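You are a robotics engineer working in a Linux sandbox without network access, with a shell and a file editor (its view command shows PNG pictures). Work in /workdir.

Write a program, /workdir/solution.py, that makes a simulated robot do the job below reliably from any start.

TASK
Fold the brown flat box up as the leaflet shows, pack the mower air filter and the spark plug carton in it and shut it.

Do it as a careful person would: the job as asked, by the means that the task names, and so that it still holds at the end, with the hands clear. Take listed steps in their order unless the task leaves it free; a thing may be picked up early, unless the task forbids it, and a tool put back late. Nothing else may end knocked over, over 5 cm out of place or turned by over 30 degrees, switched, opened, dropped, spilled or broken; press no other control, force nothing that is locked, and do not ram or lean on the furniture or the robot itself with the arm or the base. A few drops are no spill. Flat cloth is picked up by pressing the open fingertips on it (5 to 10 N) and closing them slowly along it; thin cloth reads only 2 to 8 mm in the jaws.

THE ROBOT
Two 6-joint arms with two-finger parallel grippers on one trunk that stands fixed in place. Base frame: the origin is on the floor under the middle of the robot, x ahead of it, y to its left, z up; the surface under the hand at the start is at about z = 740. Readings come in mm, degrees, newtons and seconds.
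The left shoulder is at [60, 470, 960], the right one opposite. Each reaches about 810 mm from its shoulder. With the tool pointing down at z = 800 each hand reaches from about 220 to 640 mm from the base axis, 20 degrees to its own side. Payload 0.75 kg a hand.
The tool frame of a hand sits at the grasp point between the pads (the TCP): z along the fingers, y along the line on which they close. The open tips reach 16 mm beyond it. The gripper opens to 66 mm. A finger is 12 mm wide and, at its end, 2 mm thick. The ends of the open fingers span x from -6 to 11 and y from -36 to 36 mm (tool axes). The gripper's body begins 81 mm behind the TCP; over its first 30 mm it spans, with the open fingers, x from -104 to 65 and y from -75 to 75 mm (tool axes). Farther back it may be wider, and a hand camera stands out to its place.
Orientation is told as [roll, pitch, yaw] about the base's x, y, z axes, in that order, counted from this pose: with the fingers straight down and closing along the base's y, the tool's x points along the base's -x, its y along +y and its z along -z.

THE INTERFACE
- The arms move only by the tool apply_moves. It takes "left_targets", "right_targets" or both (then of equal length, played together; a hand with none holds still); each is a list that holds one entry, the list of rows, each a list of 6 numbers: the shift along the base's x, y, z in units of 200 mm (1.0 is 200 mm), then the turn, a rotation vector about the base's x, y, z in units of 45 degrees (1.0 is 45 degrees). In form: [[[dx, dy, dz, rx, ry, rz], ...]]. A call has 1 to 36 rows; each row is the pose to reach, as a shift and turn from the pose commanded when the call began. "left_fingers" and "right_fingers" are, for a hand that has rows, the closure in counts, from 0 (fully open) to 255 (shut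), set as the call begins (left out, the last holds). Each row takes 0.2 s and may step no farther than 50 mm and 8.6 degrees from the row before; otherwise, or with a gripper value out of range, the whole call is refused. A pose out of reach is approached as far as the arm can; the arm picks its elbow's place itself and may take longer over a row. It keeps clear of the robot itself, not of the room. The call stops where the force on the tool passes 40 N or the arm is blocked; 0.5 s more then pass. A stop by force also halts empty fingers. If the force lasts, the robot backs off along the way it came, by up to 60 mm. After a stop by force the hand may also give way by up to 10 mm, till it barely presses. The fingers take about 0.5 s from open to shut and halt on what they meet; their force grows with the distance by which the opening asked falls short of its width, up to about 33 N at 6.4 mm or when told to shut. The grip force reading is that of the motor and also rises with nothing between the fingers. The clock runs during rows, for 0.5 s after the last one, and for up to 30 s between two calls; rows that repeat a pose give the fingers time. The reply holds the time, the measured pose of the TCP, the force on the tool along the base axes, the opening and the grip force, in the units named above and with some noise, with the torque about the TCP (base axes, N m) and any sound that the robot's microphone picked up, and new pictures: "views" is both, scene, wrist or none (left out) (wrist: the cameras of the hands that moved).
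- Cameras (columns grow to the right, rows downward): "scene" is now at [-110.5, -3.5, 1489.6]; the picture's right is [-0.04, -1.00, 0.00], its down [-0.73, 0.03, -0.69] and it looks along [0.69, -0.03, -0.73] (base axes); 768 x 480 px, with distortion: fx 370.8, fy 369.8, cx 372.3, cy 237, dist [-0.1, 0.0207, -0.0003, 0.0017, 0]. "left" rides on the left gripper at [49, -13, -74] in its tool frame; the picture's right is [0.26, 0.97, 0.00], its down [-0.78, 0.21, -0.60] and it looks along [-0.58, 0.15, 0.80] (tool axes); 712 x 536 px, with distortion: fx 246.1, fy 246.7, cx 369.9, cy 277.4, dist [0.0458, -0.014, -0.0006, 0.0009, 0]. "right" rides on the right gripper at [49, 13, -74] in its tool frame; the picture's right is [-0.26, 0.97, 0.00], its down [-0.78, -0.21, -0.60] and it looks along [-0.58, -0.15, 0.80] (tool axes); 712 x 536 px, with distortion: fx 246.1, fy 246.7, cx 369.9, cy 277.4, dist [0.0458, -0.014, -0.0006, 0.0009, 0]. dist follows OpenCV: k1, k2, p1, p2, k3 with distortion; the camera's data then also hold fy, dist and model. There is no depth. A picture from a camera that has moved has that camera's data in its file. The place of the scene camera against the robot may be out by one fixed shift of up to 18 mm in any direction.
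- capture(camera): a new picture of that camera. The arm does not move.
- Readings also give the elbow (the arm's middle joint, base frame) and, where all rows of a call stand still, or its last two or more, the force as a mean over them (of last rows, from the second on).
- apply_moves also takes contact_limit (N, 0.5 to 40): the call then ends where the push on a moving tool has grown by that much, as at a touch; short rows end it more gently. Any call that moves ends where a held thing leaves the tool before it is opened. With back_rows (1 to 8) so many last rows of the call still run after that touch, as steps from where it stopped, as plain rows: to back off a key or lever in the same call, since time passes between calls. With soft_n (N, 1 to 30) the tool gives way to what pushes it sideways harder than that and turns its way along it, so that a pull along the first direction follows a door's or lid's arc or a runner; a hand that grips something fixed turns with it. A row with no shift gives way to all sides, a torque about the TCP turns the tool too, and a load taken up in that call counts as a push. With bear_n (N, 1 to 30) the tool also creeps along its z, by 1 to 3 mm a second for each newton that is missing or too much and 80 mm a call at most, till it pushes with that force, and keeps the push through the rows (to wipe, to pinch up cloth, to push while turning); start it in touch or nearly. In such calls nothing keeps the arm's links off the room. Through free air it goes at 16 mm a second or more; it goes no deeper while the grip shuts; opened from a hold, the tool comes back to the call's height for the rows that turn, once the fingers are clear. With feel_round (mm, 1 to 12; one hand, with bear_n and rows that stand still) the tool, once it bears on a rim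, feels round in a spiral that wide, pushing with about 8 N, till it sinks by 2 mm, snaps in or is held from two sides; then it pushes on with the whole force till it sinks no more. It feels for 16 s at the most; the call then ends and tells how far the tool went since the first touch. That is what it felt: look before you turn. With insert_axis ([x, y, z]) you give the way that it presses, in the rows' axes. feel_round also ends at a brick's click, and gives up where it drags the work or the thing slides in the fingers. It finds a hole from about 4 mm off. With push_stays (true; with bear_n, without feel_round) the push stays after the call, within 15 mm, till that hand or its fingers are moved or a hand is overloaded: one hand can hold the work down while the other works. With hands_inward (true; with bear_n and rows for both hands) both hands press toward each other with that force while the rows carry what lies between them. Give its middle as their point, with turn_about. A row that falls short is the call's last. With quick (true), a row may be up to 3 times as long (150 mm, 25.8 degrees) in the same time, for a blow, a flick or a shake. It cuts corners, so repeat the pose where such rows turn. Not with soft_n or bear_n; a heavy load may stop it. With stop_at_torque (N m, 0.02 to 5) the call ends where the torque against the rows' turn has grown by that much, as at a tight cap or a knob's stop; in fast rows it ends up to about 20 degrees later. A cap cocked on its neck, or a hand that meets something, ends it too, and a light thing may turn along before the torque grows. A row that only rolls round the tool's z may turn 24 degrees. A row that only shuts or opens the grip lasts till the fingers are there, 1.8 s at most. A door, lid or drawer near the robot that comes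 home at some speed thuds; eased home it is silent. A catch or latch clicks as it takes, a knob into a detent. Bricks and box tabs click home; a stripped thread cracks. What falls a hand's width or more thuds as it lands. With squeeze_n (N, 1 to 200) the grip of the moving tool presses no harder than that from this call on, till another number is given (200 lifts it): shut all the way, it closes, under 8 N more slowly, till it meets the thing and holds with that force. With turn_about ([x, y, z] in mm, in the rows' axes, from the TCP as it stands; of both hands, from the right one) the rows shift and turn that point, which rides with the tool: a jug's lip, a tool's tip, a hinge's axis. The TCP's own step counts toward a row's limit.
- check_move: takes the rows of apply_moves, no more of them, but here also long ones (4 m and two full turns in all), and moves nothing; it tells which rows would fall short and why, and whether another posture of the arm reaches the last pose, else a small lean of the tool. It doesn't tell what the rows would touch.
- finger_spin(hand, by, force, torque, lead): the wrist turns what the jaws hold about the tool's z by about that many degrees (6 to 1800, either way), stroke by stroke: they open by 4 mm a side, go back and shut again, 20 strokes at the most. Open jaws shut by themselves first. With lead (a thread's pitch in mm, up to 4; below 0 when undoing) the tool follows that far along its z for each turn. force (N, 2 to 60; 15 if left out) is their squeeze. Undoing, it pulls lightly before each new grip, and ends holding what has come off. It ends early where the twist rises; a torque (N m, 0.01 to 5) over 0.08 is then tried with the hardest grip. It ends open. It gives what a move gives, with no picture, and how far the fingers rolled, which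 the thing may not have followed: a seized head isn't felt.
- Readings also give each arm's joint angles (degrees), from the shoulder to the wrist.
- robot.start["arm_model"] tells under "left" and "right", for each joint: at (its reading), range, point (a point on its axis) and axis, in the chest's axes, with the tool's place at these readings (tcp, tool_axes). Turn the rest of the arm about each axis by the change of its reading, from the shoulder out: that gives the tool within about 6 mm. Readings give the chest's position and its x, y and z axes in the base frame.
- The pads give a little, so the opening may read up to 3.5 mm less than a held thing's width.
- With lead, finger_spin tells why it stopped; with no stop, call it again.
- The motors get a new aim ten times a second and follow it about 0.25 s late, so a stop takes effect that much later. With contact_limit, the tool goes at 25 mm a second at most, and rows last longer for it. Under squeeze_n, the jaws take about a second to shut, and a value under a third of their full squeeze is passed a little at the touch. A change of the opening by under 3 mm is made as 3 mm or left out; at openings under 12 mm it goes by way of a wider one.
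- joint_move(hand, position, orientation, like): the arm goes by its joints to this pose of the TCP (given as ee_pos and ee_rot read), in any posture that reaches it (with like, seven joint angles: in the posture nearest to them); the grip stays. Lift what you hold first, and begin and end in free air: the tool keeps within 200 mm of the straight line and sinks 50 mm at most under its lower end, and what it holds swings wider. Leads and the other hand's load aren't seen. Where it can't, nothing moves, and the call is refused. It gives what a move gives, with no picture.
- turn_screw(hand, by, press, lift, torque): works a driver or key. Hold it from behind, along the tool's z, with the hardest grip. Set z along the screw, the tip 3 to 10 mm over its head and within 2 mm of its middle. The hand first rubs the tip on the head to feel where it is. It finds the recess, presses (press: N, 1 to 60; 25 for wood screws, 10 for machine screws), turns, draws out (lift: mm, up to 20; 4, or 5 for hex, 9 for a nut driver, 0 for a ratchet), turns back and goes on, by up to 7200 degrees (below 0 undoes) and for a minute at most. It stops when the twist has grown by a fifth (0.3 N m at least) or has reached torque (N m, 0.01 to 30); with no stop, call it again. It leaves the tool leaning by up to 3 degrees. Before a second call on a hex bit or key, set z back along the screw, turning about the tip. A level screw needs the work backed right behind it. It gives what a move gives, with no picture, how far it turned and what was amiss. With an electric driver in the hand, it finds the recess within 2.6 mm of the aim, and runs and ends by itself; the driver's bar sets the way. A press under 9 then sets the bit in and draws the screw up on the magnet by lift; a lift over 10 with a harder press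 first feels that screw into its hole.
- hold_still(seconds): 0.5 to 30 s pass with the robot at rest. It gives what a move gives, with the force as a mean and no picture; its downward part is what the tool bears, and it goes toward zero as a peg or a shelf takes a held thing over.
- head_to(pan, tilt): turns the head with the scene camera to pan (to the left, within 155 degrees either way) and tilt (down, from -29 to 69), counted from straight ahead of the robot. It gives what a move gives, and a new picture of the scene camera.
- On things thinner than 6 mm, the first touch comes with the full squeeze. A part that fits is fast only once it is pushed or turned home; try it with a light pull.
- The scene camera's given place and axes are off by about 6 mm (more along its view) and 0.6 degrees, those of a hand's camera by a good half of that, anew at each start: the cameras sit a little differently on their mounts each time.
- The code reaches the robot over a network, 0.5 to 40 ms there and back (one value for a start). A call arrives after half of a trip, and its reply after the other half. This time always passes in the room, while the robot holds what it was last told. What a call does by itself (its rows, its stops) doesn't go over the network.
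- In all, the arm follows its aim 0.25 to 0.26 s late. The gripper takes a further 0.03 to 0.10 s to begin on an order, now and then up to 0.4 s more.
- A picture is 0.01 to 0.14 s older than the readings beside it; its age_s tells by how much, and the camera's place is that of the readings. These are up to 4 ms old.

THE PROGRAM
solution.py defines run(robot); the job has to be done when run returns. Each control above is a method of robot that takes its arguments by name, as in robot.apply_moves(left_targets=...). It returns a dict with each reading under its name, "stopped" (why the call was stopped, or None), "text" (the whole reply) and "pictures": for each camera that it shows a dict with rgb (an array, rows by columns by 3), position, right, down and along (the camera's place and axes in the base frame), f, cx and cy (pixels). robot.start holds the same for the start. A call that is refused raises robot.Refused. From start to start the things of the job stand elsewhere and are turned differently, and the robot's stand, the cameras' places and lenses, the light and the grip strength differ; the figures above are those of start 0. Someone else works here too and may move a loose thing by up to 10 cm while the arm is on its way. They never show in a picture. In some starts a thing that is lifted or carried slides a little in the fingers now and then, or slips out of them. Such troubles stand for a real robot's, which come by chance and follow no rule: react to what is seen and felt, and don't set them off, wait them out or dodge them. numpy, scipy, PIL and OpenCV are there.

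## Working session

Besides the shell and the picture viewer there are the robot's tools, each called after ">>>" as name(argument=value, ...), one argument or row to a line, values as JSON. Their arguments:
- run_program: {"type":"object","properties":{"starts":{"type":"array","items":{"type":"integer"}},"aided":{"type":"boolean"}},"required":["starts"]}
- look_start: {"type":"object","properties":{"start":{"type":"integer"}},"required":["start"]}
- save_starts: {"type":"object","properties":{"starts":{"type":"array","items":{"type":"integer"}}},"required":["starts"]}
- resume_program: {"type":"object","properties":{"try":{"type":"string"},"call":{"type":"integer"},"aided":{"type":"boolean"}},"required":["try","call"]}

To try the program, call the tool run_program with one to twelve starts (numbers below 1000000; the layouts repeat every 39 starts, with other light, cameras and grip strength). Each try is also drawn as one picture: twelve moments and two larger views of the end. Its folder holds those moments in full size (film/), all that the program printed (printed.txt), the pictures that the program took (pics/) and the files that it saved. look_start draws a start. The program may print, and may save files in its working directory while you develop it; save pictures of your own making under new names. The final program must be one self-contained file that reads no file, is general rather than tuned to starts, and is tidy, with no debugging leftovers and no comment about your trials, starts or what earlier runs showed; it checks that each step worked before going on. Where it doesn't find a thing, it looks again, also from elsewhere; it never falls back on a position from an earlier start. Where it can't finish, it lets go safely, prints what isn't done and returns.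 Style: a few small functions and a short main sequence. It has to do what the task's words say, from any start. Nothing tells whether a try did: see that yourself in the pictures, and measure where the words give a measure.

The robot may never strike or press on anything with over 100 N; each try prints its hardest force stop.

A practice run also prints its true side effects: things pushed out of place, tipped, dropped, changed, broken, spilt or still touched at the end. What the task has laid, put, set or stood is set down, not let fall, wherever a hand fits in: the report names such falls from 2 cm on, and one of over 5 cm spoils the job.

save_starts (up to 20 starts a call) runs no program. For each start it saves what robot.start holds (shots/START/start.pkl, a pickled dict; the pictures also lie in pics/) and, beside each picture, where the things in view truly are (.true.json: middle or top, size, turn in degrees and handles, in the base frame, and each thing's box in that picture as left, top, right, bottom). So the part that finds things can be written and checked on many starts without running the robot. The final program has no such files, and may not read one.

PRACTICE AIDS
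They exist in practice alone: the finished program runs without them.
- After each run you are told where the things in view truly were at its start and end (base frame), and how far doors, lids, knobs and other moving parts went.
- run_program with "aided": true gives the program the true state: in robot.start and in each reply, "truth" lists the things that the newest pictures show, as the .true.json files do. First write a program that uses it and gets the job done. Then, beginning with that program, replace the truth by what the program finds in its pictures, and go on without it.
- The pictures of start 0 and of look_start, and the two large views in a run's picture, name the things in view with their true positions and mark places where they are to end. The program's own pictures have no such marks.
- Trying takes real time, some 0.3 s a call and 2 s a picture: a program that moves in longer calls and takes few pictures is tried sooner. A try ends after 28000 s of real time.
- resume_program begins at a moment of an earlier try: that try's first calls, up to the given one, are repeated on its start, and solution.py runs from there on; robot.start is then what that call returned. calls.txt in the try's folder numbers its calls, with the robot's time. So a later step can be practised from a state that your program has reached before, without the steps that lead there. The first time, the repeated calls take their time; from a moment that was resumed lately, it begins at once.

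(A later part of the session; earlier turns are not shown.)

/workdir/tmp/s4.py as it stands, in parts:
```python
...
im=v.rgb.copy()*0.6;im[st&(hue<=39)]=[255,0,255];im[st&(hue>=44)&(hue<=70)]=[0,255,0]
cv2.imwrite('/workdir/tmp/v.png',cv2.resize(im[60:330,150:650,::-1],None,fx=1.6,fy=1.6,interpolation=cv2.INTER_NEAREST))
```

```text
truly, at the end (base frame, mm): brown flat box middle [358.0, 33.0, 741.0], turned -3.0 degrees; mower air filter middle [383.0, 40.0, 753.0], turned -93.0 degrees; brown flat box inside top [358.0, 34.0, 743.0], turned -3.0 degrees; spark plug carton middle [319.0, 42.0, 754.0], turned -93.0 degrees; brown flat box back wall middle [362.0, 115.0, 766.0], turned to 87.6 degrees (shut 90.0, open 0.0); brown flat box right back ear middle [426.0, 108.0, 766.0], turned to 89.4 degrees (shut 90.0, open 0.0); brown flat box wall top middle [355.0, -46.0, 790.0], turned to 90.6 degrees (shut 90.0, open 0.0); brown flat box lid middle [359.0, 40.0, 788.0], turned to 94.4 degrees (shut 90.0, open 0.0); brown flat box front wall middle [355.0, -49.0, 766.0], turned to 89.4 degrees (shut 90.0, open 0.0); brown flat box inner wall middle [355.0, -42.0, 766.0], turned to 88.5 degrees (shut 90.0, open 0.0); brown flat box right front ear middle [417.0, -49.0, 766.0], turned to 89.6 degrees (shut 90.0, open 0.0); brown flat box left lid wing middle [273.0, 41.0, 769.0], turned to 94.3 degrees (shut 90.0, open 0.0); brown flat box lid flap middle [355.0, -38.0, 765.0], turned to 85.3 degrees (shut 90.0, open 0.0); brown flat box left side middle [267.0, 37.0, 766.0], turned to 89.6 degrees (shut 90.0, open 0.0)
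truly, parts that move: brown flat box left front ear turns from 90 (shut) to 0 (open) degrees: -0 at the start, -24.7 to 146.1 on the way, 89.6 at the end; brown flat box left back ear turns from 90 (shut) to 0 (open) degrees: 0 at the start, -24.7 to 153.4 on the way, 90.1 at the end; brown flat box back wall turns from 90 (shut) to 0 (open) degrees: -0 at the start, -1.4 to 90.5 on the way, 87.6 at the end; brown flat box left side turns from 90 (shut) to 0 (open) degrees: 0 at the start, 0 to 145.2 on the way, 89.6 at the end; brown flat box inner wall turns from 90 (shut) to 0 (open) degrees: -0 at the start, -0 to 107.5 on the way, 88.5 at the end; brown flat box left lid wing turns from 90 (shut) to 0 (open) degrees: 0 at the start, 0 to 159.3 on the way, 94.3 at the end; brown flat box wall top turns from 90 (shut) to 0 (open) degrees: -0 at the start, -0.1 to 98.6 on the way, 90.6 at the end; brown flat box lid turns from 90 (shut) to 0 (open) degrees: -0 at the start, -0.4 to 94.4 on the way, 94.4 at the end
The box is folded, packed and shut.

start 121: the program ran to its end; ended at 1541 s after 778 calls; force stops 0; side effects: none; picture: runs/073_start121/film.png
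truly, at the start (base frame, mm): brown flat box middle [303.0, 89.0, 741.0], turned 20.0 degrees; mower air filter middle [387.0, -162.0, 750.0], turned -9.0 degrees; brown flat box inside top [302.0, 91.0, 743.0], turned 20.0 degrees; spark plug carton middle [323.0, -303.0, 751.0], turned -81.0 degrees; brown flat box right side middle [412.0, 129.0, 741.0], turned to 0.0 degrees (shut 90.0, open 0.0); brown flat box front wall middle [340.0, -11.0, 741.0], turned to -0.0 degrees (shut 90.0, open 0.0); brown flat box inner wall middle [359.0, -63.0, 741.0], turned to -0.0 degrees (shut 90.0, open 0.0); brown flat box wall top middle [349.0, -37.0, 741.0], turned to -0.0 degrees (shut 90.0, open 0.0); brown flat box right front ear middle [449.0, 28.0, 741.0], turned to -0.0 degrees (shut 90.0, open 0.0); brown flat box back wall middle [266.0, 189.0, 741.0], turned to -0.0 degrees (shut 90.0, open 0.0); brown flat box left side middle [194.0, 49.0, 741.0], turned to 0.0 degrees (shut 90.0, open 0.0); brown flat box right back ear middle [375.0, 228.0, 741.0], turned to 0.0 degrees (shut 90.0, open 0.0); brown flat box left front ear middle [231.0, -52.0, 741.0], turned to -0.0 degrees (shut 90.0, open 0.0); leaflet middle [635.0, 157.0, 873.0], turned -86.0 degrees; brown flat box lid middle [232.0, 284.0, 741.0], turned to -0.0 degrees (shut 90.0, open 0.0); brown flat box right lid wing middle [330.0, 323.0, 741.0], turned to 0.0 degrees (shut 90.0, open 0.0)
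truly, at the end (base frame, mm): brown flat box middle [370.0, 43.0, 741.0], turned -2.0 degrees; mower air filter middle [392.0, 47.0, 753.0], turned -92.0 degrees; brown flat box inside top [370.0, 44.0, 743.0], turned -2.0 degrees; brown flat box back wall middle [372.0, 125.0, 766.0], turned to 87.6 degrees (shut 90.0, open 0.0); brown flat box right back ear middle [436.0, 119.0, 766.0], turned to 89.4 degrees (shut 90.0, open 0.0); brown flat box lid middle [370.0, 50.0, 787.0], turned to 94.8 degrees (shut 90.0, open 0.0); brown flat box wall top middle [368.0, -36.0, 790.0], turned to 92.2 degrees (shut 90.0, open 0.0); leaflet middle [635.0, 157.0, 873.0], turned -86.0 degrees; brown flat box front wall middle [367.0, -39.0, 766.0], turned to 89.4 degrees (shut 90.0, open 0.0); brown flat box left lid wing middle [284.0, 50.0, 768.0], turned to 93.5 degrees (shut 90.0, open 0.0); brown flat box inner wall middle [368.0, -32.0, 766.0], turned to 87.0 degrees (shut 90.0, open 0.0); brown flat box left side middle [278.0, 45.0, 766.0], turned to 89.6 degrees (shut 90.0, open 0.0); brown flat box right front ear middle [430.0, -38.0, 766.0], turned to 89.6 degrees (shut 90.0, open 0.0); brown flat box lid flap middle [368.0, -28.0, 764.0], turned to 84.9 degrees (shut 90.0, open 0.0)
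truly, parts that move: brown flat box right side turns from 90 (shut) to 0 (open) degrees: 0 at the start, 0 to 141 on the way, 90.1 at the end; brown flat box front wall turns from 90 (shut) to 0 (open) degrees: -0 at the start, -1.3 to 92.2 on the way, 89.4 at the end; brown flat box inner wall turns from 90 (shut) to 0 (open) degrees: -0 at the start, -0 to 107.2 on the way, 87 at the end; brown flat box wall top turns from 90 (shut) to 0 (open) degrees: -0 at the start, -0.1 to 98.3 on the way, 92.2 at the end; brown flat box right front ear turns from 90 (shut) to 0 (open) degrees: -0 at the start, -13.5 to 146.6 on the way, 89.6 at the end; brown flat box back wall turns from 90 (shut) to 0 (open) degrees: -0 at the start, -1.7 to 90.5 on the way, 87.6 at the end; brown flat box left side turns from 90 (shut) to 0 (open) degrees: 0 at the start, 0 to 143.2 on the way, 89.6 at the end; brown flat box right back ear turns from 90 (shut) to 0 (open) degrees: 0 at the start, -13.5 to 150.9 on the way, 89.4 at the end
The box is folded, packed and shut.

start 124: the program ran to its end; ended at 1601 s after 789 calls; force stops 0; side effects: none; picture: runs/073_start124/film.png
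truly, at the start (base frame, mm): brown flat box middle [391.0, 110.0, 741.0], turned 2.0 degrees; mower air filter middle [510.0, -188.0, 750.0], turned -15.0 degrees; brown flat box inside top [391.0, 112.0, 743.0], turned 2.0 degrees; spark plug carton middle [377.0, -115.0, 751.0], turned 13.0 degrees; brown flat box inner wall middle [398.0, -52.0, 741.0], turned to -0.0 degrees (shut 90.0, open 0.0); brown flat box wall top middle [397.0, -24.0, 741.0], turned to -0.0 degrees (shut 90.0, open 0.0); brown flat box left side middle [275.0, 105.0, 741.0], turned to -0.0 degrees (shut 90.0, open 0.0); brown flat box left back ear middle [271.0, 211.0, 741.0], turned to 0.0 degrees (shut 90.0, open 0.0); brown flat box front wall middle [396.0, 4.0, 741.0], turned to -0.0 degrees (shut 90.0, open 0.0); brown flat box back wall middle [387.0, 216.0, 741.0], turned to -0.0 degrees (shut 90.0, open 0.0); brown flat box left front ear middle [280.0, -2.0, 741.0], turned to -0.0 degrees (shut 90.0, open 0.0); brown flat box right front ear middle [512.0, 7.0, 741.0], turned to -0.0 degrees (shut 90.0, open 0.0); brown flat box left lid wing middle [277.0, 316.0, 741.0], turned to 0.0 degrees (shut 90.0, open 0.0); brown flat box right side middle [507.0, 114.0, 741.0], turned to 0.0 degrees (shut 90.0, open 0.0); brown flat box lid middle [383.0, 317.0, 741.0], turned to 0.0 degrees (shut 90.0, open 0.0); brown flat box right back ear middle [503.0, 220.0, 741.0], turned to 0.0 degrees (shut 90.0, open 0.0)
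truly, at the end (base frame, mm): brown flat box middle [367.0, 36.0, 741.0], turned -1.0 degrees; mower air filter middle [386.0, 40.0, 753.0], turned 88.0 degrees; brown flat box inside top [367.0, 38.0, 743.0], turned -1.0 degrees; spark plug carton middle [327.0, 43.0, 754.0], turned -92.0 degrees; brown flat box back wall middle [369.0, 118.0, 766.0], turned to 87.6 degrees (shut 90.0, open 0.0); brown flat box right back ear middle [432.0, 113.0, 766.0], turned to 89.5 degrees (shut 90.0, open 0.0); brown flat box wall top middle [366.0, -43.0, 790.0], turned to 90.7 degrees (shut 90.0, open 0.0); brown flat box lid middle [367.0, 43.0, 787.0], turned to 94.9 degrees (shut 90.0, open 0.0); brown flat box front wall middle [366.0, -46.0, 766.0], turned to 89.4 degrees (shut 90.0, open 0.0); brown flat box inner wall middle [366.0, -39.0, 766.0], turned to 88.5 degrees (shut 90.0, open 0.0); brown flat box left lid wing middle [281.0, 42.0, 768.0], turned to 93.8 degrees (shut 90.0, open 0.0); brown flat box right front ear middle [428.0, -44.0, 766.0], turned to 89.6 degrees (shut 90.0, open 0.0); brown flat box lid flap middle [366.0, -34.0, 764.0], turned to 84.8 degrees (shut 90.0, open 0.0); brown flat box left side middle [275.0, 37.0, 766.0], turned to 89.7 degrees (shut 90.0, open 0.0)
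truly, parts that move: brown flat box inner wall turns from 90 (shut) to 0 (open) degrees: -0 at the start, -0 to 104.8 on the way, 88.5 at the end; brown flat box wall top turns from 90 (shut) to 0 (open) degrees: -0 at the start, -0.1 to 98.7 on the way, 90.7 at the end; brown flat box left side turns from 90 (shut) to 0 (open) degrees: -0 at the start, -0 to 142.6 on the way, 89.7 at the end; brown flat box left back ear turns from 90 (shut) to 0 (open) degrees: 0 at the start, -17.8 to 155 on the way, 90.1 at the end; brown flat box front wall turns from 90 (shut) to 0 (open) degrees: -0 at the start, -2.8 to 92.5 on the way, 89.4 at the end; brown flat box back wall turns from 90 (shut) to 0 (open) degrees: -0 at the start, -1.3 to 90.5 on the way, 87.6 at the end; brown flat box left front ear turns from 90 (shut) to 0 (open) degrees: -0 at the start, -17.9 to 144.3 on the way, 89.6 at the end; brown flat box right front ear turns from 90 (shut) to 0 (open) degrees: -0 at the start, -9.7 to 145.9 on the way, 89.6 at the end
The box is folded, packed and shut.

start 128: the program ran to its end; ended at 1537 s after 756 calls; force stops 1, the hardest at 40 N; side effects: none; picture: runs/073_start128/film.png
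truly, at the start (base frame, mm): brown flat box middle [352.0, 88.0, 741.0], turned -5.0 degrees; mower air filter middle [343.0, -278.0, 750.0], turned 153.0 degrees; brown flat box inside top [352.0, 90.0, 743.0], turned -5.0 degrees; spark plug carton middle [341.0, -179.0, 751.0], turned 36.0 degrees; brown flat box inner wall middle [337.0, -73.0, 741.0], turned to 0.0 degrees (shut 90.0, open 0.0); brown flat box wall top middle [339.0, -45.0, 741.0], turned to -0.0 degrees (shut 90.0, open 0.0); brown flat box front wall middle [342.0, -18.0, 741.0], turned to -0.0 degrees (shut 90.0, open 0.0); brown flat box right front ear middle [457.0, -30.0, 741.0], turned to -0.0 degrees (shut 90.0, open 0.0); brown flat box left side middle [236.0, 99.0, 741.0], turned to 0.0 degrees (shut 90.0, open 0.0); brown flat box left front ear middle [226.0, -8.0, 741.0], turned to -0.0 degrees (shut 90.0, open 0.0); brown flat box left back ear middle [247.0, 204.0, 741.0], turned to 0.0 degrees (shut 90.0, open 0.0); leaflet middle [610.0, 28.0, 873.0], turned -88.0 degrees; brown flat box back wall middle [362.0, 194.0, 741.0], turned to -0.0 degrees (shut 90.0, open 0.0); brown flat box right side middle [468.0, 77.0, 741.0], turned to 0.0 degrees (shut 90.0, open 0.0); brown flat box left lid wing middle [266.0, 308.0, 741.0], turned to 0.0 degrees (shut 90.0, open 0.0); brown flat box right back ear middle [477.0, 183.0, 741.0], turned to 0.0 degrees (shut 90.0, open 0.0)
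truly, at the end (base frame, mm): brown flat box middle [372.0, 38.0, 741.0], turned -1.0 degrees; mower air filter middle [392.0, 40.0, 753.0], turned 88.0 degrees; brown flat box inside top [372.0, 40.0, 743.0], turned -1.0 degrees; brown flat box back wall middle [373.0, 121.0, 766.0], turned to 87.6 degrees (shut 90.0, open 0.0); brown flat box right back ear middle [437.0, 115.0, 765.0], turned to 89.5 degrees (shut 90.0, open 0.0); brown flat box wall top middle [370.0, -40.0, 790.0], turned to 92.8 degrees (shut 90.0, open 0.0); brown flat box lid middle [372.0, 45.0, 787.0], turned to 94.9 degrees (shut 90.0, open 0.0); brown flat box front wall middle [370.0, -43.0, 766.0], turned to 89.4 degrees (shut 90.0, open 0.0); brown flat box left lid wing middle [284.0, 45.0, 768.0], turned to 89.5 degrees (shut 90.0, open 0.0); brown flat box inner wall middle [370.0, -36.0, 766.0], turned to 86.4 degrees (shut 90.0, open 0.0); brown flat box right front ear middle [432.0, -41.0, 766.0], turned to 89.6 degrees (shut 90.0, open 0.0); brown flat box lid flap middle [370.0, -32.0, 764.0], turned to 84.8 degrees (shut 90.0, open 0.0); brown flat box left side middle [280.0, 40.0, 766.0], turned to 89.7 degrees (shut 90.0, open 0.0)
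truly, parts that move: brown flat box inner wall turns from 90 (shut) to 0 (open) degrees: 0 at the start, 0 to 107.8 on the way, 86.4 at the end; brown flat box wall top turns from 90 (shut) to 0 (open) degrees: -0 at the start, -0.1 to 99 on the way, 92.8 at the end; brown flat box front wall turns from 90 (shut) to 0 (open) degrees: -0 at the start, -2.5 to 92.3 on the way, 89.4 at the end; brown flat box right front ear turns from 90 (shut) to 0 (open) degrees: -0 at the start, -11.7 to 146.3 on the way, 89.6 at the end; brown flat box left side turns from 90 (shut) to 0 (open) degrees: 0 at the start, 0 to 141.9 on the way, 89.7 at the end; brown flat box left front ear turns from 90 (shut) to 0 (open) degrees: -0 at the start, -16 to 147.5 on the way, 89.6 at the end; brown flat box left back ear turns from 90 (shut) to 0 (open) degrees: 0 at the start, -16 to 153.7 on the way, 90.1 at the end; brown flat box back wall turns from 90 (shut) to 0 (open) degrees: -0 at the start, -1.6 to 90.5 on the way, 87.6 at the end
The box is folded, packed and shut.

start 135: the program ran to its end; ended at 1636 s after 807 calls; force stops 0; side effects: none; picture: runs/073_start135/film.png
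truly, at the start (base frame, mm): brown flat box middle [360.0, 61.0, 741.0], turned -1.0 degrees; mower air filter middle [563.0, -129.0, 750.0], turned 94.0 degrees; brown flat box inside top [360.0, 63.0, 743.0], turned -1.0 degrees; spark plug carton middle [367.0, -234.0, 751.0], turned 146.0 degrees; brown flat box back wall middle [362.0, 168.0, 741.0], turned to -0.0 degrees (shut 90.0, open 0.0); brown flat box left side middle [244.0, 63.0, 741.0], turned to 0.0 degrees (shut 90.0, open 0.0); brown flat box front wall middle [358.0, -45.0, 741.0], turned to -0.0 degrees (shut 90.0, open 0.0); brown flat box right side middle [476.0, 59.0, 741.0], turned to 0.0 degrees (shut 90.0, open 0.0); brown flat box left back ear middle [246.0, 169.0, 741.0], turned to 0.0 degrees (shut 90.0, open 0.0); brown flat box wall top middle [358.0, -73.0, 741.0], turned to -0.0 degrees (shut 90.0, open 0.0); brown flat box left front ear middle [242.0, -44.0, 741.0], turned to -0.0 degrees (shut 90.0, open 0.0); brown flat box inner wall middle [357.0, -100.0, 741.0], turned to 0.0 degrees (shut 90.0, open 0.0); brown flat box right back ear middle [478.0, 165.0, 741.0], turned to 0.0 degrees (shut 90.0, open 0.0); brown flat box right front ear middle [474.0, -48.0, 741.0], turned to -0.0 degrees (shut 90.0, open 0.0); brown flat box lid middle [364.0, 269.0, 741.0], turned to 0.0 degrees (shut 90.0, open 0.0); brown flat box left lid wing middle [258.0, 274.0, 741.0], turned to 0.0 degrees (shut 90.0, open 0.0)
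truly, at the end (base frame, mm): brown flat box middle [373.0, 38.0, 741.0], turned -1.0 degrees; mower air filter middle [395.0, 52.0, 753.0], turned 90.0 degrees; brown flat box inside top [373.0, 39.0, 743.0], turned -1.0 degrees; spark plug carton middle [334.0, 53.0, 754.0], turned 90.0 degrees; brown flat box back wall middle [374.0, 120.0, 766.0], turned to 87.6 degrees (shut 90.0, open 0.0); brown flat box right back ear middle [437.0, 115.0, 765.0], turned to 89.5 degrees (shut 90.0, open 0.0); brown flat box wall top middle [372.0, -41.0, 791.0], turned to 89.7 degrees (shut 90.0, open 0.0); brown flat box lid middle [373.0, 45.0, 788.0], turned to 94.5 degrees (shut 90.0, open 0.0); brown flat box front wall middle [372.0, -44.0, 766.0], turned to 89.4 degrees (shut 90.0, open 0.0); brown flat box left lid wing middle [287.0, 43.0, 769.0], turned to 92.9 degrees (shut 90.0, open 0.0); brown flat box inner wall middle [372.0, -37.0, 766.0], turned to 89.5 degrees (shut 90.0, open 0.0); brown flat box left side middle [281.0, 39.0, 766.0], turned to 89.6 degrees (shut 90.0, open 0.0); brown flat box right front ear middle [434.0, -41.0, 765.0], turned to 89.6 degrees (shut 90.0, open 0.0)
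truly, parts that move: brown flat box back wall turns from 90 (shut) to 0 (open) degrees: -0 at the start, -1.1 to 90.5 on the way, 87.6 at the end; brown flat box left side turns from 90 (shut) to 0 (open) degrees: 0 at the start, 0 to 141.7 on the way, 89.6 at the end; brown flat box front wall turns from 90 (shut) to 0 (open) degrees: -0 at the start, -1.8 to 92.9 on the way, 89.4 at the end; brown flat box right side turns from 90 (shut) to 0 (open) degrees: 0 at the start, 0 to 139.1 on the way, 91.5 at the end; brown flat box left back ear turns from 90 (shut) to 0 (open) degrees: 0 at the start, -14.9 to 155.5 on the way, 90 at the end; brown flat box wall top turns from 90 (shut) to 0 (open) degrees: -0 at the start, -0.1 to 97.5 on the way, 89.7 at the end; brown flat box left front ear turns from 90 (shut) to 0 (open) degrees: -0 at the start, -15 to 147.6 on the way, 89.6 at the end; brown flat box inner wall turns from 90 (shut) to 0 (open) degrees: 0 at the start, 0 to 106.6 on the way, 89.5 at the end
The box is folded, packed and shut.

start 136: the program ran to its end; ended at 1942 s after 988 calls; force stops 9, the hardest at 52 N; side effects: none; picture: runs/073_start136/film.png
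truly, at the start (base frame, mm): brown flat box middle [455.0, 212.0, 741.0], turned 11.0 degrees; mower air filter middle [493.0, -66.0, 750.0], turned 143.0 degrees; brown flat box inside top [455.0, 214.0, 743.0], turned 11.0 degrees; spark plug carton middle [347.0, -91.0, 751.0], turned -104.0 degrees; brown flat box back wall middle [434.0, 317.0, 741.0], turned to -0.0 degrees (shut 90.0, open 0.0); brown flat box left back ear middle [321.0, 293.0, 741.0], turned to 0.0 degrees (shut 90.0, open 0.0); brown flat box lid middle [414.0, 416.0, 741.0], turned to 0.0 degrees (shut 90.0, open 0.0); brown flat box left lid wing middle [310.0, 398.0, 741.0], turned to 0.0 degrees (shut 90.0, open 0.0); brown flat box left side middle [341.0, 189.0, 741.0], turned to 0.0 degrees (shut 90.0, open 0.0); brown flat box right back ear middle [548.0, 339.0, 741.0], turned to 0.0 degrees (shut 90.0, open 0.0); brown flat box left front ear middle [363.0, 84.0, 741.0], turned to -0.0 degrees (shut 90.0, open 0.0); brown flat box right lid wing middle [517.0, 440.0, 741.0], turned to 0.0 degrees (shut 90.0, open 0.0); brown flat box right side middle [569.0, 236.0, 741.0], turned to 0.0 degrees (shut 90.0, open 0.0); brown flat box lid flap middle [395.0, 510.0, 741.0], turned to 0.0 degrees (shut 90.0, open 0.0); brown flat box inner wall middle [488.0, 54.0, 741.0], turned to 0.0 degrees (shut 90.0, open 0.0); brown flat box front wall middle [476.0, 108.0, 741.0], turned to -0.0 degrees (shut 90.0, open 0.0)
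truly, at the end (base frame, mm): brown flat box middle [368.0, 35.0, 741.0], turned -1.0 degrees; mower air filter middle [390.0, 37.0, 753.0], turned 88.0 degrees; brown flat box inside top [368.0, 36.0, 743.0], turned -1.0 degrees; brown flat box back wall middle [369.0, 117.0, 766.0], turned to 87.6 degrees (shut 90.0, open 0.0); brown flat box right back ear middle [433.0, 112.0, 765.0], turned to 89.5 degrees (shut 90.0, open 0.0); brown flat box wall top middle [366.0, -44.0, 791.0], turned to 90.3 degrees (shut 90.0, open 0.0); brown flat box lid middle [368.0, 42.0, 788.0], turned to 94.5 degrees (shut 90.0, open 0.0); brown flat box front wall middle [366.0, -47.0, 766.0], turned to 89.4 degrees (shut 90.0, open 0.0); brown flat box inner wall middle [366.0, -40.0, 766.0], turned to 88.9 degrees (shut 90.0, open 0.0); brown flat box right front ear middle [428.0, -45.0, 765.0], turned to 89.6 degrees (shut 90.0, open 0.0); brown flat box left lid wing middle [281.0, 41.0, 769.0], turned to 90.8 degrees (shut 90.0, open 0.0); brown flat box left side middle [276.0, 37.0, 766.0], turned to 89.6 degrees (shut 90.0, open 0.0)
truly, parts that move: brown flat box back wall turns from 90 (shut) to 0 (open) degrees: -0 at the start, -0.8 to 90.5 on the way, 87.6 at the end; brown flat box left back ear turns from 90 (shut) to 0 (open) degrees: 0 at the start, -18.6 to 154.2 on the way, 90.1 at the end; brown flat box lid turns from 90 (shut) to 0 (open) degrees: 0 at the start, -0.3 to 94.5 on the way, 94.5 at the end; brown flat box left lid wing turns from 90 (shut) to 0 (open) degrees: 0 at the start, 0 to 153.9 on the way, 90.8 at the end; brown flat box left side turns from 90 (shut) to 0 (open) degrees: 0 at the start, 0 to 142.9 on the way, 89.6 at the end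; brown flat box right back ear turns from 90 (shut) to 0 (open) degrees: 0 at the start, -7.5 to 151 on the way, 89.5 at the end; brown flat box left front ear turns from 90 (shut) to 0 (open) degrees: -0 at the start, -18.7 to 146.6 on the way, 89.6 at the end; brown flat box right lid wing turns from 90 (shut) to 0 (open) degrees: 0 at the start, 0 to 162.6 on the way, 96.7 at the end
The box is folded, packed and shut.

start 153: the program ran to its end; ended at 1562 s after 784 calls; force stops 0; side effects: none; picture: runs/073_start153/film.png
truly, at the start (base frame, mm): brown flat box middle [414.0, 175.0, 741.0], turned 6.0 degrees; mower air filter middle [352.0, -60.0, 750.0], turned -21.0 degrees; brown flat box inside top [414.0, 177.0, 743.0], turned 6.0 degrees; spark plug carton middle [444.0, -81.0, 751.0], turned -84.0 degrees; brown flat box back wall middle [403.0, 281.0, 741.0], turned to -0.0 degrees (shut 90.0, open 0.0); brown flat box right back ear middle [518.0, 293.0, 741.0], turned to 0.0 degrees (shut 90.0, open 0.0); brown flat box right side middle [530.0, 188.0, 741.0], turned to 0.0 degrees (shut 90.0, open 0.0); brown flat box left back ear middle [287.0, 268.0, 741.0], turned to 0.0 degrees (shut 90.0, open 0.0); brown flat box lid middle [392.0, 381.0, 741.0], turned to 0.0 degrees (shut 90.0, open 0.0); brown flat box left side middle [299.0, 162.0, 741.0], turned to 0.0 degrees (shut 90.0, open 0.0); brown flat box right lid wing middle [497.0, 396.0, 741.0], turned to 0.0 degrees (shut 90.0, open 0.0); brown flat box front wall middle [426.0, 69.0, 741.0], turned to -0.0 degrees (shut 90.0, open 0.0); brown flat box left lid wing middle [286.0, 373.0, 741.0], turned to 0.0 degrees (shut 90.0, open 0.0); brown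 flat box wall top middle [429.0, 42.0, 741.0], turned to -0.0 degrees (shut 90.0, open 0.0); brown flat box right front ear middle [541.0, 81.0, 741.0], turned to -0.0 degrees (shut 90.0, open 0.0); brown flat box left front ear middle [311.0, 56.0, 741.0], turned to -0.0 degrees (shut 90.0, open 0.0)
truly, at the end (base frame, mm): brown flat box middle [373.0, 39.0, 741.0], turned -1.0 degrees; mower air filter middle [393.0, 42.0, 753.0], turned -91.0 degrees; brown flat box inside top [373.0, 41.0, 743.0], turned -1.0 degrees; brown flat box back wall middle [374.0, 122.0, 766.0], turned to 87.6 degrees (shut 90.0, open 0.0); brown flat box right back ear middle [438.0, 116.0, 766.0], turned to 89.5 degrees (shut 90.0, open 0.0); brown flat box lid middle [373.0, 46.0, 787.0], turned to 94.8 degrees (shut 90.0, open 0.0); brown flat box wall top middle [371.0, -40.0, 790.0], turned to 92.0 degrees (shut 90.0, open 0.0); brown flat box left lid wing middle [286.0, 45.0, 768.0], turned to 90.8 degrees (shut 90.0, open 0.0); brown flat box front wall middle [371.0, -43.0, 766.0], turned to 89.4 degrees (shut 90.0, open 0.0); brown flat box left side middle [281.0, 41.0, 766.0], turned to 89.6 degrees (shut 90.0, open 0.0); brown flat box inner wall middle [371.0, -36.0, 766.0], turned to 87.2 degrees (shut 90.0, open 0.0); brown flat box right front ear middle [433.0, -41.0, 766.0], turned to 89.6 degrees (shut 90.0, open 0.0); brown flat box lid flap middle [371.0, -31.0, 764.0], turned to 84.9 degrees (shut 90.0, open 0.0)
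truly, parts that move: brown flat box back wall turns from 90 (shut) to 0 (open) degrees: -0 at the start, -1.3 to 90.5 on the way, 87.6 at the end; brown flat box right back ear turns from 90 (shut) to 0 (open) degrees: 0 at the start, -9.1 to 149.5 on the way, 89.5 at the end; brown flat box right side turns from 90 (shut) to 0 (open) degrees: 0 at the start, 0 to 139 on the way, 90.8 at the end; brown flat box left back ear turns from 90 (shut) to 0 (open) degrees: 0 at the start, -19.2 to 154 on the way, 90.1 at the end; brown flat box lid turns from 90 (shut) to 0 (open) degrees: 0 at the start, -0.4 to 94.8 on the way, 94.8 at the end; brown flat box left side turns from 90 (shut) to 0 (open) degrees: 0 at the start, 0 to 143.1 on the way, 89.6 at the end; brown flat box right lid wing turns from 90 (shut) to 0 (open) degrees: 0 at the start, 0 to 153.1 on the way, 91.5 at the end; brown flat box front wall turns from 90 (shut) to 0 (open) degrees: -0 at the start, -1.7 to 93.2 on the way, 89.4 at the end
The box is folded, packed and shut.
```

```bash
cd /workdir && cp solution.py tmp/solution_073.py; ls runs/073_start155 runs/073_start155/pics | tail -70; tail -110 runs/073_start155/calls.txt | cut -c1-150
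```

```text
665_left.json
665_left.png
681_scene.json
681_scene.png
682_left.json
682_left.png
699_scene.json
699_scene.png
700_left.json
700_left.png
710_scene.json
710_scene.png
711_left.json
711_left.png
735_scene.json
735_scene.png
736_right.json
736_right.png
738_scene.json
738_scene.png
739_scene.json
739_scene.png
741_right.json
741_right.png
744_right.json
744_right.png
752_scene.json
752_scene.png
753_scene.json
753_scene.png
755_right.json
755_right.png
759_right.json
759_right.png
774_scene.json
774_scene.png
775_scene.json
775_scene.png
776_scene.json
776_scene.png
786_scene.json
786_scene.png
787_scene.json
787_scene.png
797_scene.json
797_scene.png
798_scene.json
798_scene.png
808_scene.json
808_scene.png
809_scene.json
809_scene.png
819_scene.json
819_scene.png
820_scene.json
820_scene.png
830_scene.json
830_scene.png
831_scene.json
831_scene.png
842_scene.json
842_scene.png
843_scene.json
843_scene.png
856_scene.json
856_scene.png
857_scene.json
857_scene.png
867_scene.json
867_scene.png
720 1430.1 s apply_moves
721 1431.6 s hold_still
722 1433.3 s apply_moves
723 1437.5 s apply_moves
724 1438.4 s apply_moves
725 1439.3 s apply_moves
726 1440.2 s apply_moves
727 1442.8 s apply_moves
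728 1443.7 s apply_moves
729 1445.1 s apply_moves
730 1447.7 s apply_moves
731 1452.8 s apply_moves
732 1452.8 s capture
733 1453.0 s capture
734 1453.1 s capture
735 1457.2 s apply_moves
736 1458.7 s apply_moves
737 1460.0 s apply_moves
738 1461.2 s apply_moves
739 1464.9 s apply_moves
740 1467.8 s apply_moves
741 1468.7 s apply_moves
742 1469.7 s apply_moves
743 1472.8 s apply_moves
744 1472.8 s capture
745 1472.9 s capture
746 1476.6 s apply_moves
747 1478.1 s apply_moves
748 1479.3 s apply_moves
749 1480.4 s apply_moves
750 1481.7 s apply_moves
751 1484.6 s apply_moves
752 1485.6 s apply_moves
753 1486.5 s apply_moves
754 1489.6 s apply_moves
755 1489.6 s capture
756 1489.7 s capture
757 1493.4 s apply_moves
758 1495.0 s apply_moves
759 1496.3 s apply_moves
760 1497.4 s apply_moves
761 1498.5 s apply_moves
762 1501.4 s apply_moves
763 1502.4 s apply_moves
764 1503.3 s apply_moves
765 1506.4 s apply_moves
766 1506.4 s capture
767 1506.6 s capture
768 1510.2 s apply_moves
769 1511.8 s apply_moves
770 1513.1 s apply_moves
771 1514.2 s apply_moves
772 1515.3 s apply_moves
773 1518.3 s apply_moves
774 1519.2 s apply_moves
775 1520.1 s apply_moves
776 1523.2 s apply_moves
777 1523.3 s capture
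778 1523.4 s capture
779 1527.1 s apply_moves
780 1528.6 s apply_moves
781 1529.7 s apply_moves
782 1530.8 s apply_moves
783 1532.0 s apply_moves
784 1534.9 s apply_moves
785 1535.8 s apply_moves
786 1536.7 s apply_moves
787 1539.9 s apply_moves
788 1539.9 s capture
789 1540.0 s capture
790 1543.7 s apply_moves
791 1545.2 s apply_moves
792 1546.2 s apply_moves
793 1547.3 s apply_moves
794 1548.4 s apply_moves
795 1549.3 s apply_moves
796 1552.2 s apply_moves
797 1553.2 s apply_moves
798 1554.1 s apply_moves
799 1557.2 s apply_moves
800 1557.2 s capture
801 1557.4 s capture
802 1561.1 s apply_moves
803 1562.6 s apply_moves
804 1563.5 s apply_moves
805 1564.4 s apply_moves
806 1565.3 s apply_moves
807 1566.7 s apply_moves
808 1567.8 s apply_moves
809 1568.9 s apply_moves
810 1571.8 s apply_moves
811 1572.8 s apply_moves
812 1573.7 s apply_moves
813 1576.8 s apply_moves
814 1576.8 s capture
815 1576.9 s capture
816 1580.6 s apply_moves
817 1582.2 s apply_moves
818 1583.5 s apply_moves
819 1584.6 s apply_moves
820 1585.5 s apply_moves
821 1588.4 s apply_moves
822 1589.6 s apply_moves
823 1590.5 s apply_moves
824 1593.6 s apply_moves
825 1593.6 s capture
826 1595.1 s apply_moves
827 1596.0 s apply_moves
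828 1596.9 s apply_moves
829 1597.8 s apply_moves
```

View /workdir/runs/073_start155/film.png

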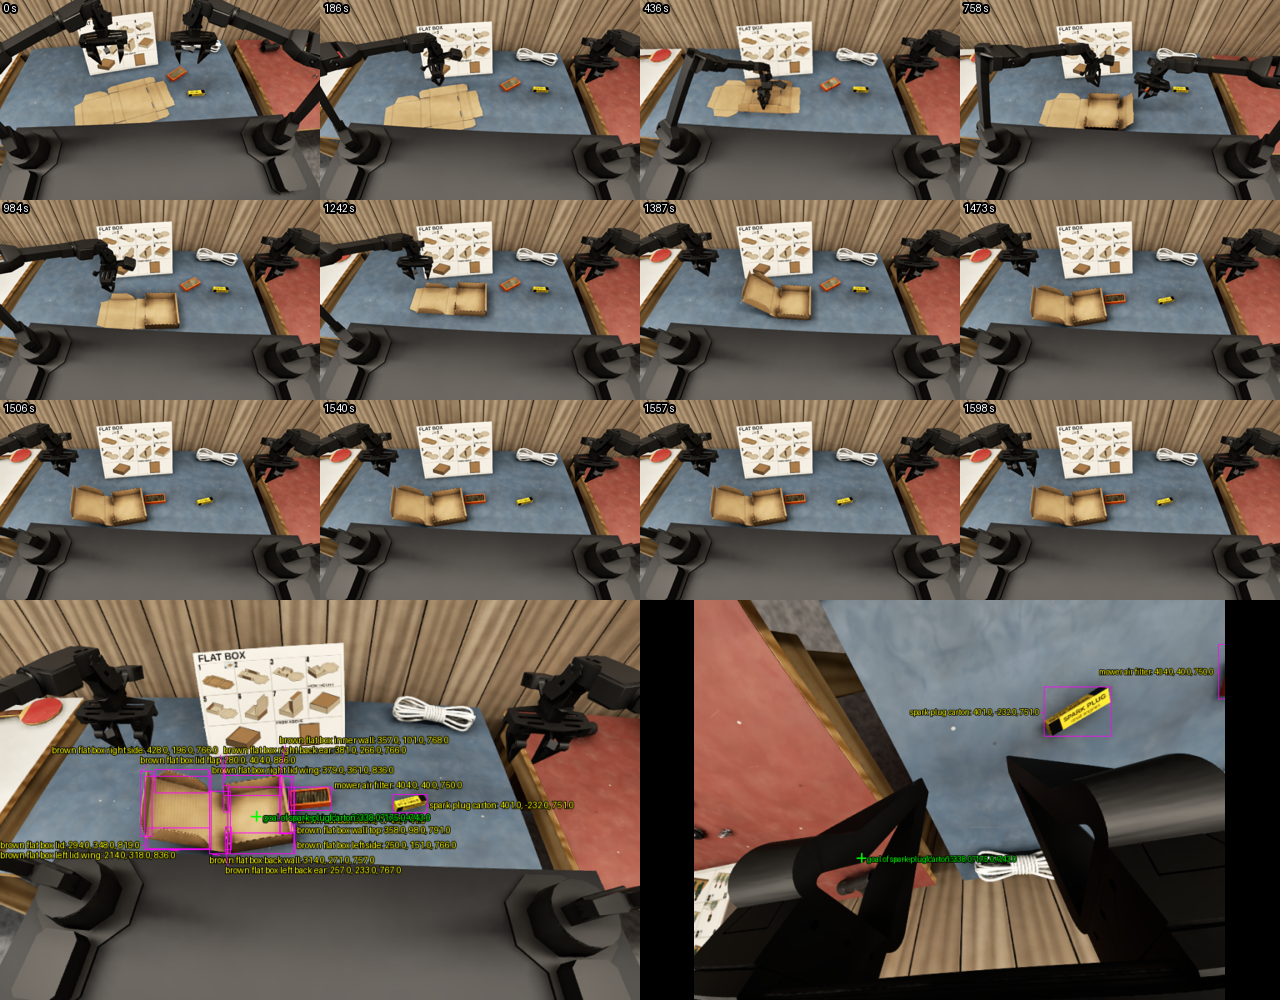

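```bash
cd /workdir && sed -n '686,733p' runs/073_start155/calls.txt | tr '\n' ';' | sed 's/ s / /g'; python3 - <<'E'
import cv2,numpy as np
d='/workdir/runs/073_start155/pics/'
names=['738_scene','741_right','744_right','752_scene','755_right','759_right','774_scene']
ims=[]
for n in names:
    im=cv2.imread(d+n+'.png')
    if 'scene' in n: im=im[60:330,120:640]
    im=cv2.resize(im,(520,int(520*im.shape[0]/im.shape[1])));c=np.zeros((392,520,3),np.uint8);c[:im.shape[0]]=im[:392]
    cv2.putText(c,n,(5,20),0,0.6,(0,255,0),2);ims.append(c)
ims+= [np.zeros_like(ims[0])]*2
cv2.imwrite('/workdir/tmp/v.png',np.vstack([np.hstack(ims[i:i+3]) for i in (0,3,6)]))
E
ls runs/073_start155 runs/073_start155/film
```

```text
686 1362.8 apply_moves;687 1367.3 hold_still;688 1371.2 apply_moves;689 1373.7 apply_moves;690 1374.9 apply_moves;691 1377.0 apply_moves;692 1380.1 apply_moves;693 1380.1 capture;694 1380.2 capture;695 1386.9 apply_moves;696 1386.9 capture;697 1387.0 capture;698 1393.3 apply_moves;699 1393.3 capture;700 1395.6 apply_moves;701 1396.6 apply_moves;702 1396.6 capture;703 1399.0 apply_moves;704 1400.3 apply_moves;705 1401.8 hold_still;706 1404.1 apply_moves;707 1405.0 apply_moves;708 1407.2 apply_moves;709 1413.3 apply_moves;710 1413.3 capture;711 1413.5 capture;712 1419.6 apply_moves;713 1419.6 capture;714 1421.9 apply_moves;715 1422.8 apply_moves;716 1423.8 apply_moves;717 1423.8 capture;718 1427.1 apply_moves;719 1428.0 apply_moves;720 1430.1 apply_moves;721 1431.6 hold_still;722 1433.3 apply_moves;723 1437.5 apply_moves;724 1438.4 apply_moves;725 1439.3 apply_moves;726 1440.2 apply_moves;727 1442.8 apply_moves;728 1443.7 apply_moves;729 1445.1 apply_moves;730 1447.7 apply_moves;731 1452.8 apply_moves;732 1452.8 capture;733 1453.0 capture;runs/073_start155:
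calls.txt
film
film.png
pics
printed.txt
solution.py

runs/073_start155/film:
00_0s.png
01_186s.png
02_436s.png
03_758s.png
04_984s.png
05_1242s.png
06_1387s.png
07_1473s.png
08_1506s.png
09_1540s.png
10_1557s.png
11_1598s.png
```

View /workdir/tmp/v.png

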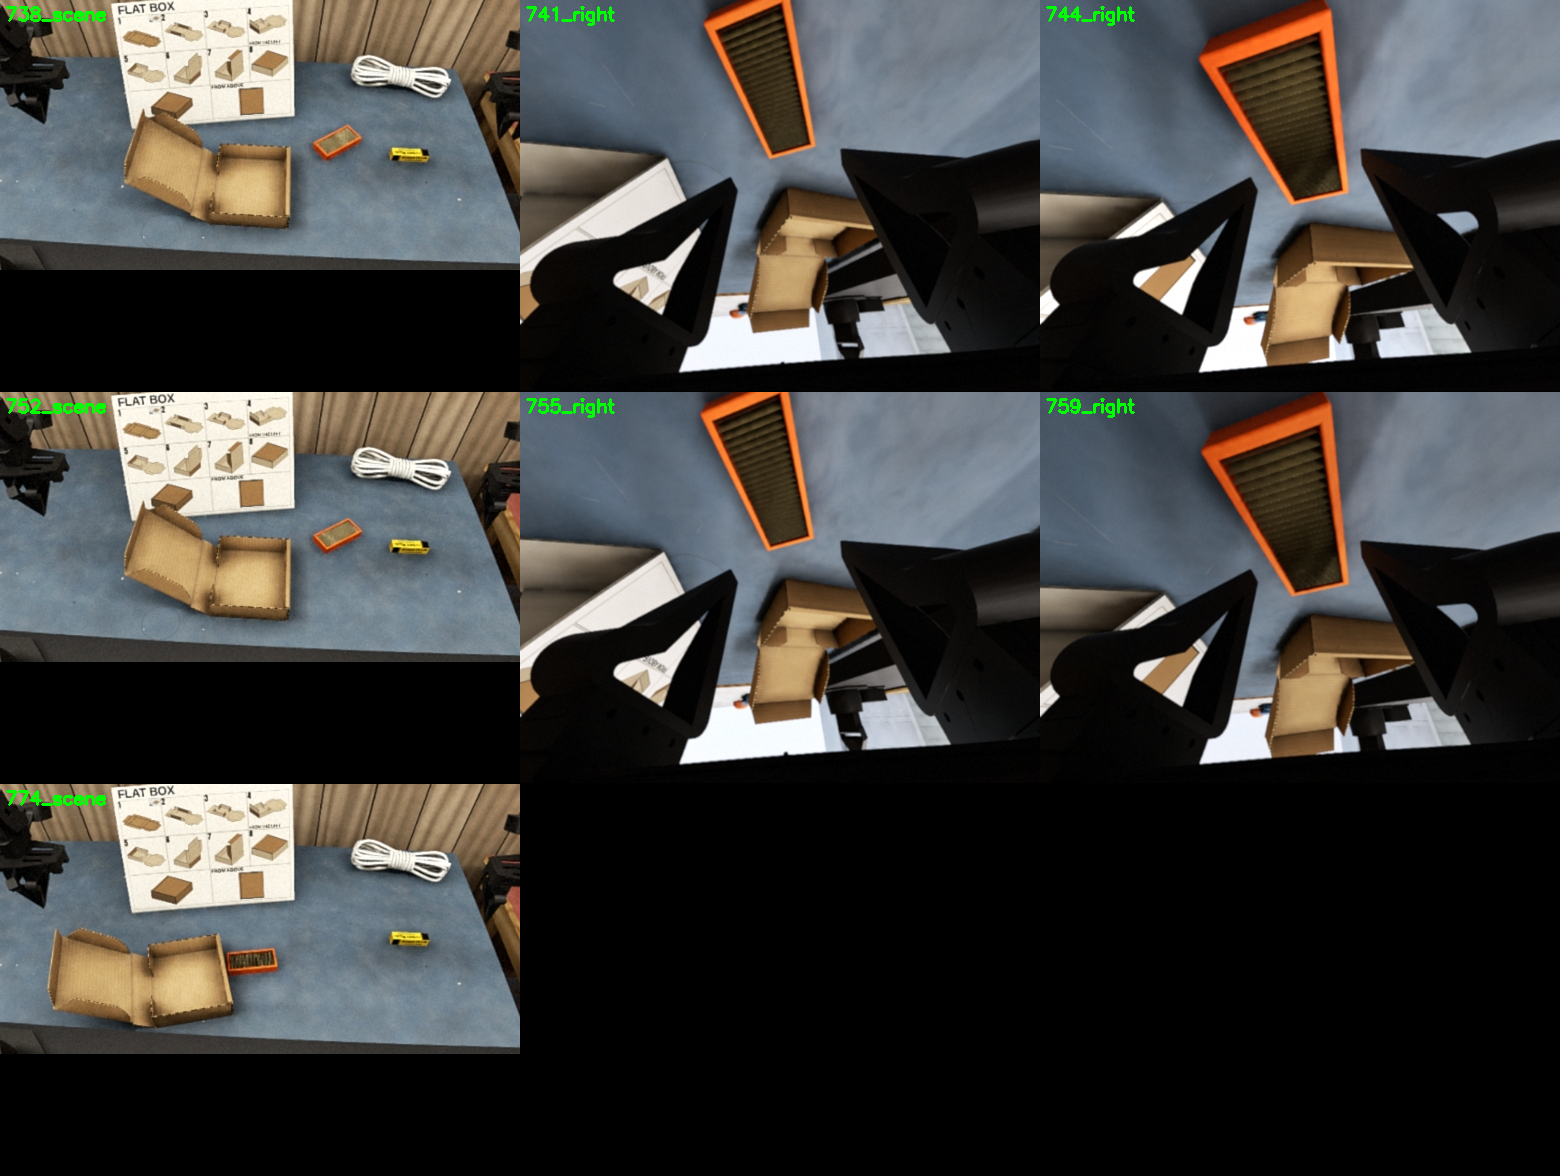

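```bash
cd /workdir && cat > dev/ends.py <<'E'
# ends.py run: packed tray and final scene picture of each try -> tmp/v.png
import cv2,numpy as np,glob,sys,os
tiles=[]
for d in sorted(glob.glob(f'/workdir/runs/{sys.argv[1]}_start*')):
    P=sorted(glob.glob(d+'/pics/*.png'),key=lambda f:int(os.path.basename(f).split('_')[0]))
    S=[f for f in P if 'scene' in f]
    pair=[]
    for f in (S[-4],S[-1]):
        im=cv2.imread(f)[120:320,240:540];im=cv2.resize(im,(270,180),interpolation=cv2.INTER_AREA);pair.append(im)
    t=np.hstack(pair);cv2.putText(t,d.split('start')[1],(3,18),0,0.6,(0,255,0),2);tiles.append(t)
while len(tiles)%3: tiles.append(np.zeros_like(tiles[0]))
cv2.imwrite('/workdir/tmp/v.png',np.vstack([np.hstack(tiles[i:i+3]) for i in range(0,len(tiles),3)]))
E
python3 dev/ends.py 073
```

```text
(no output)
```

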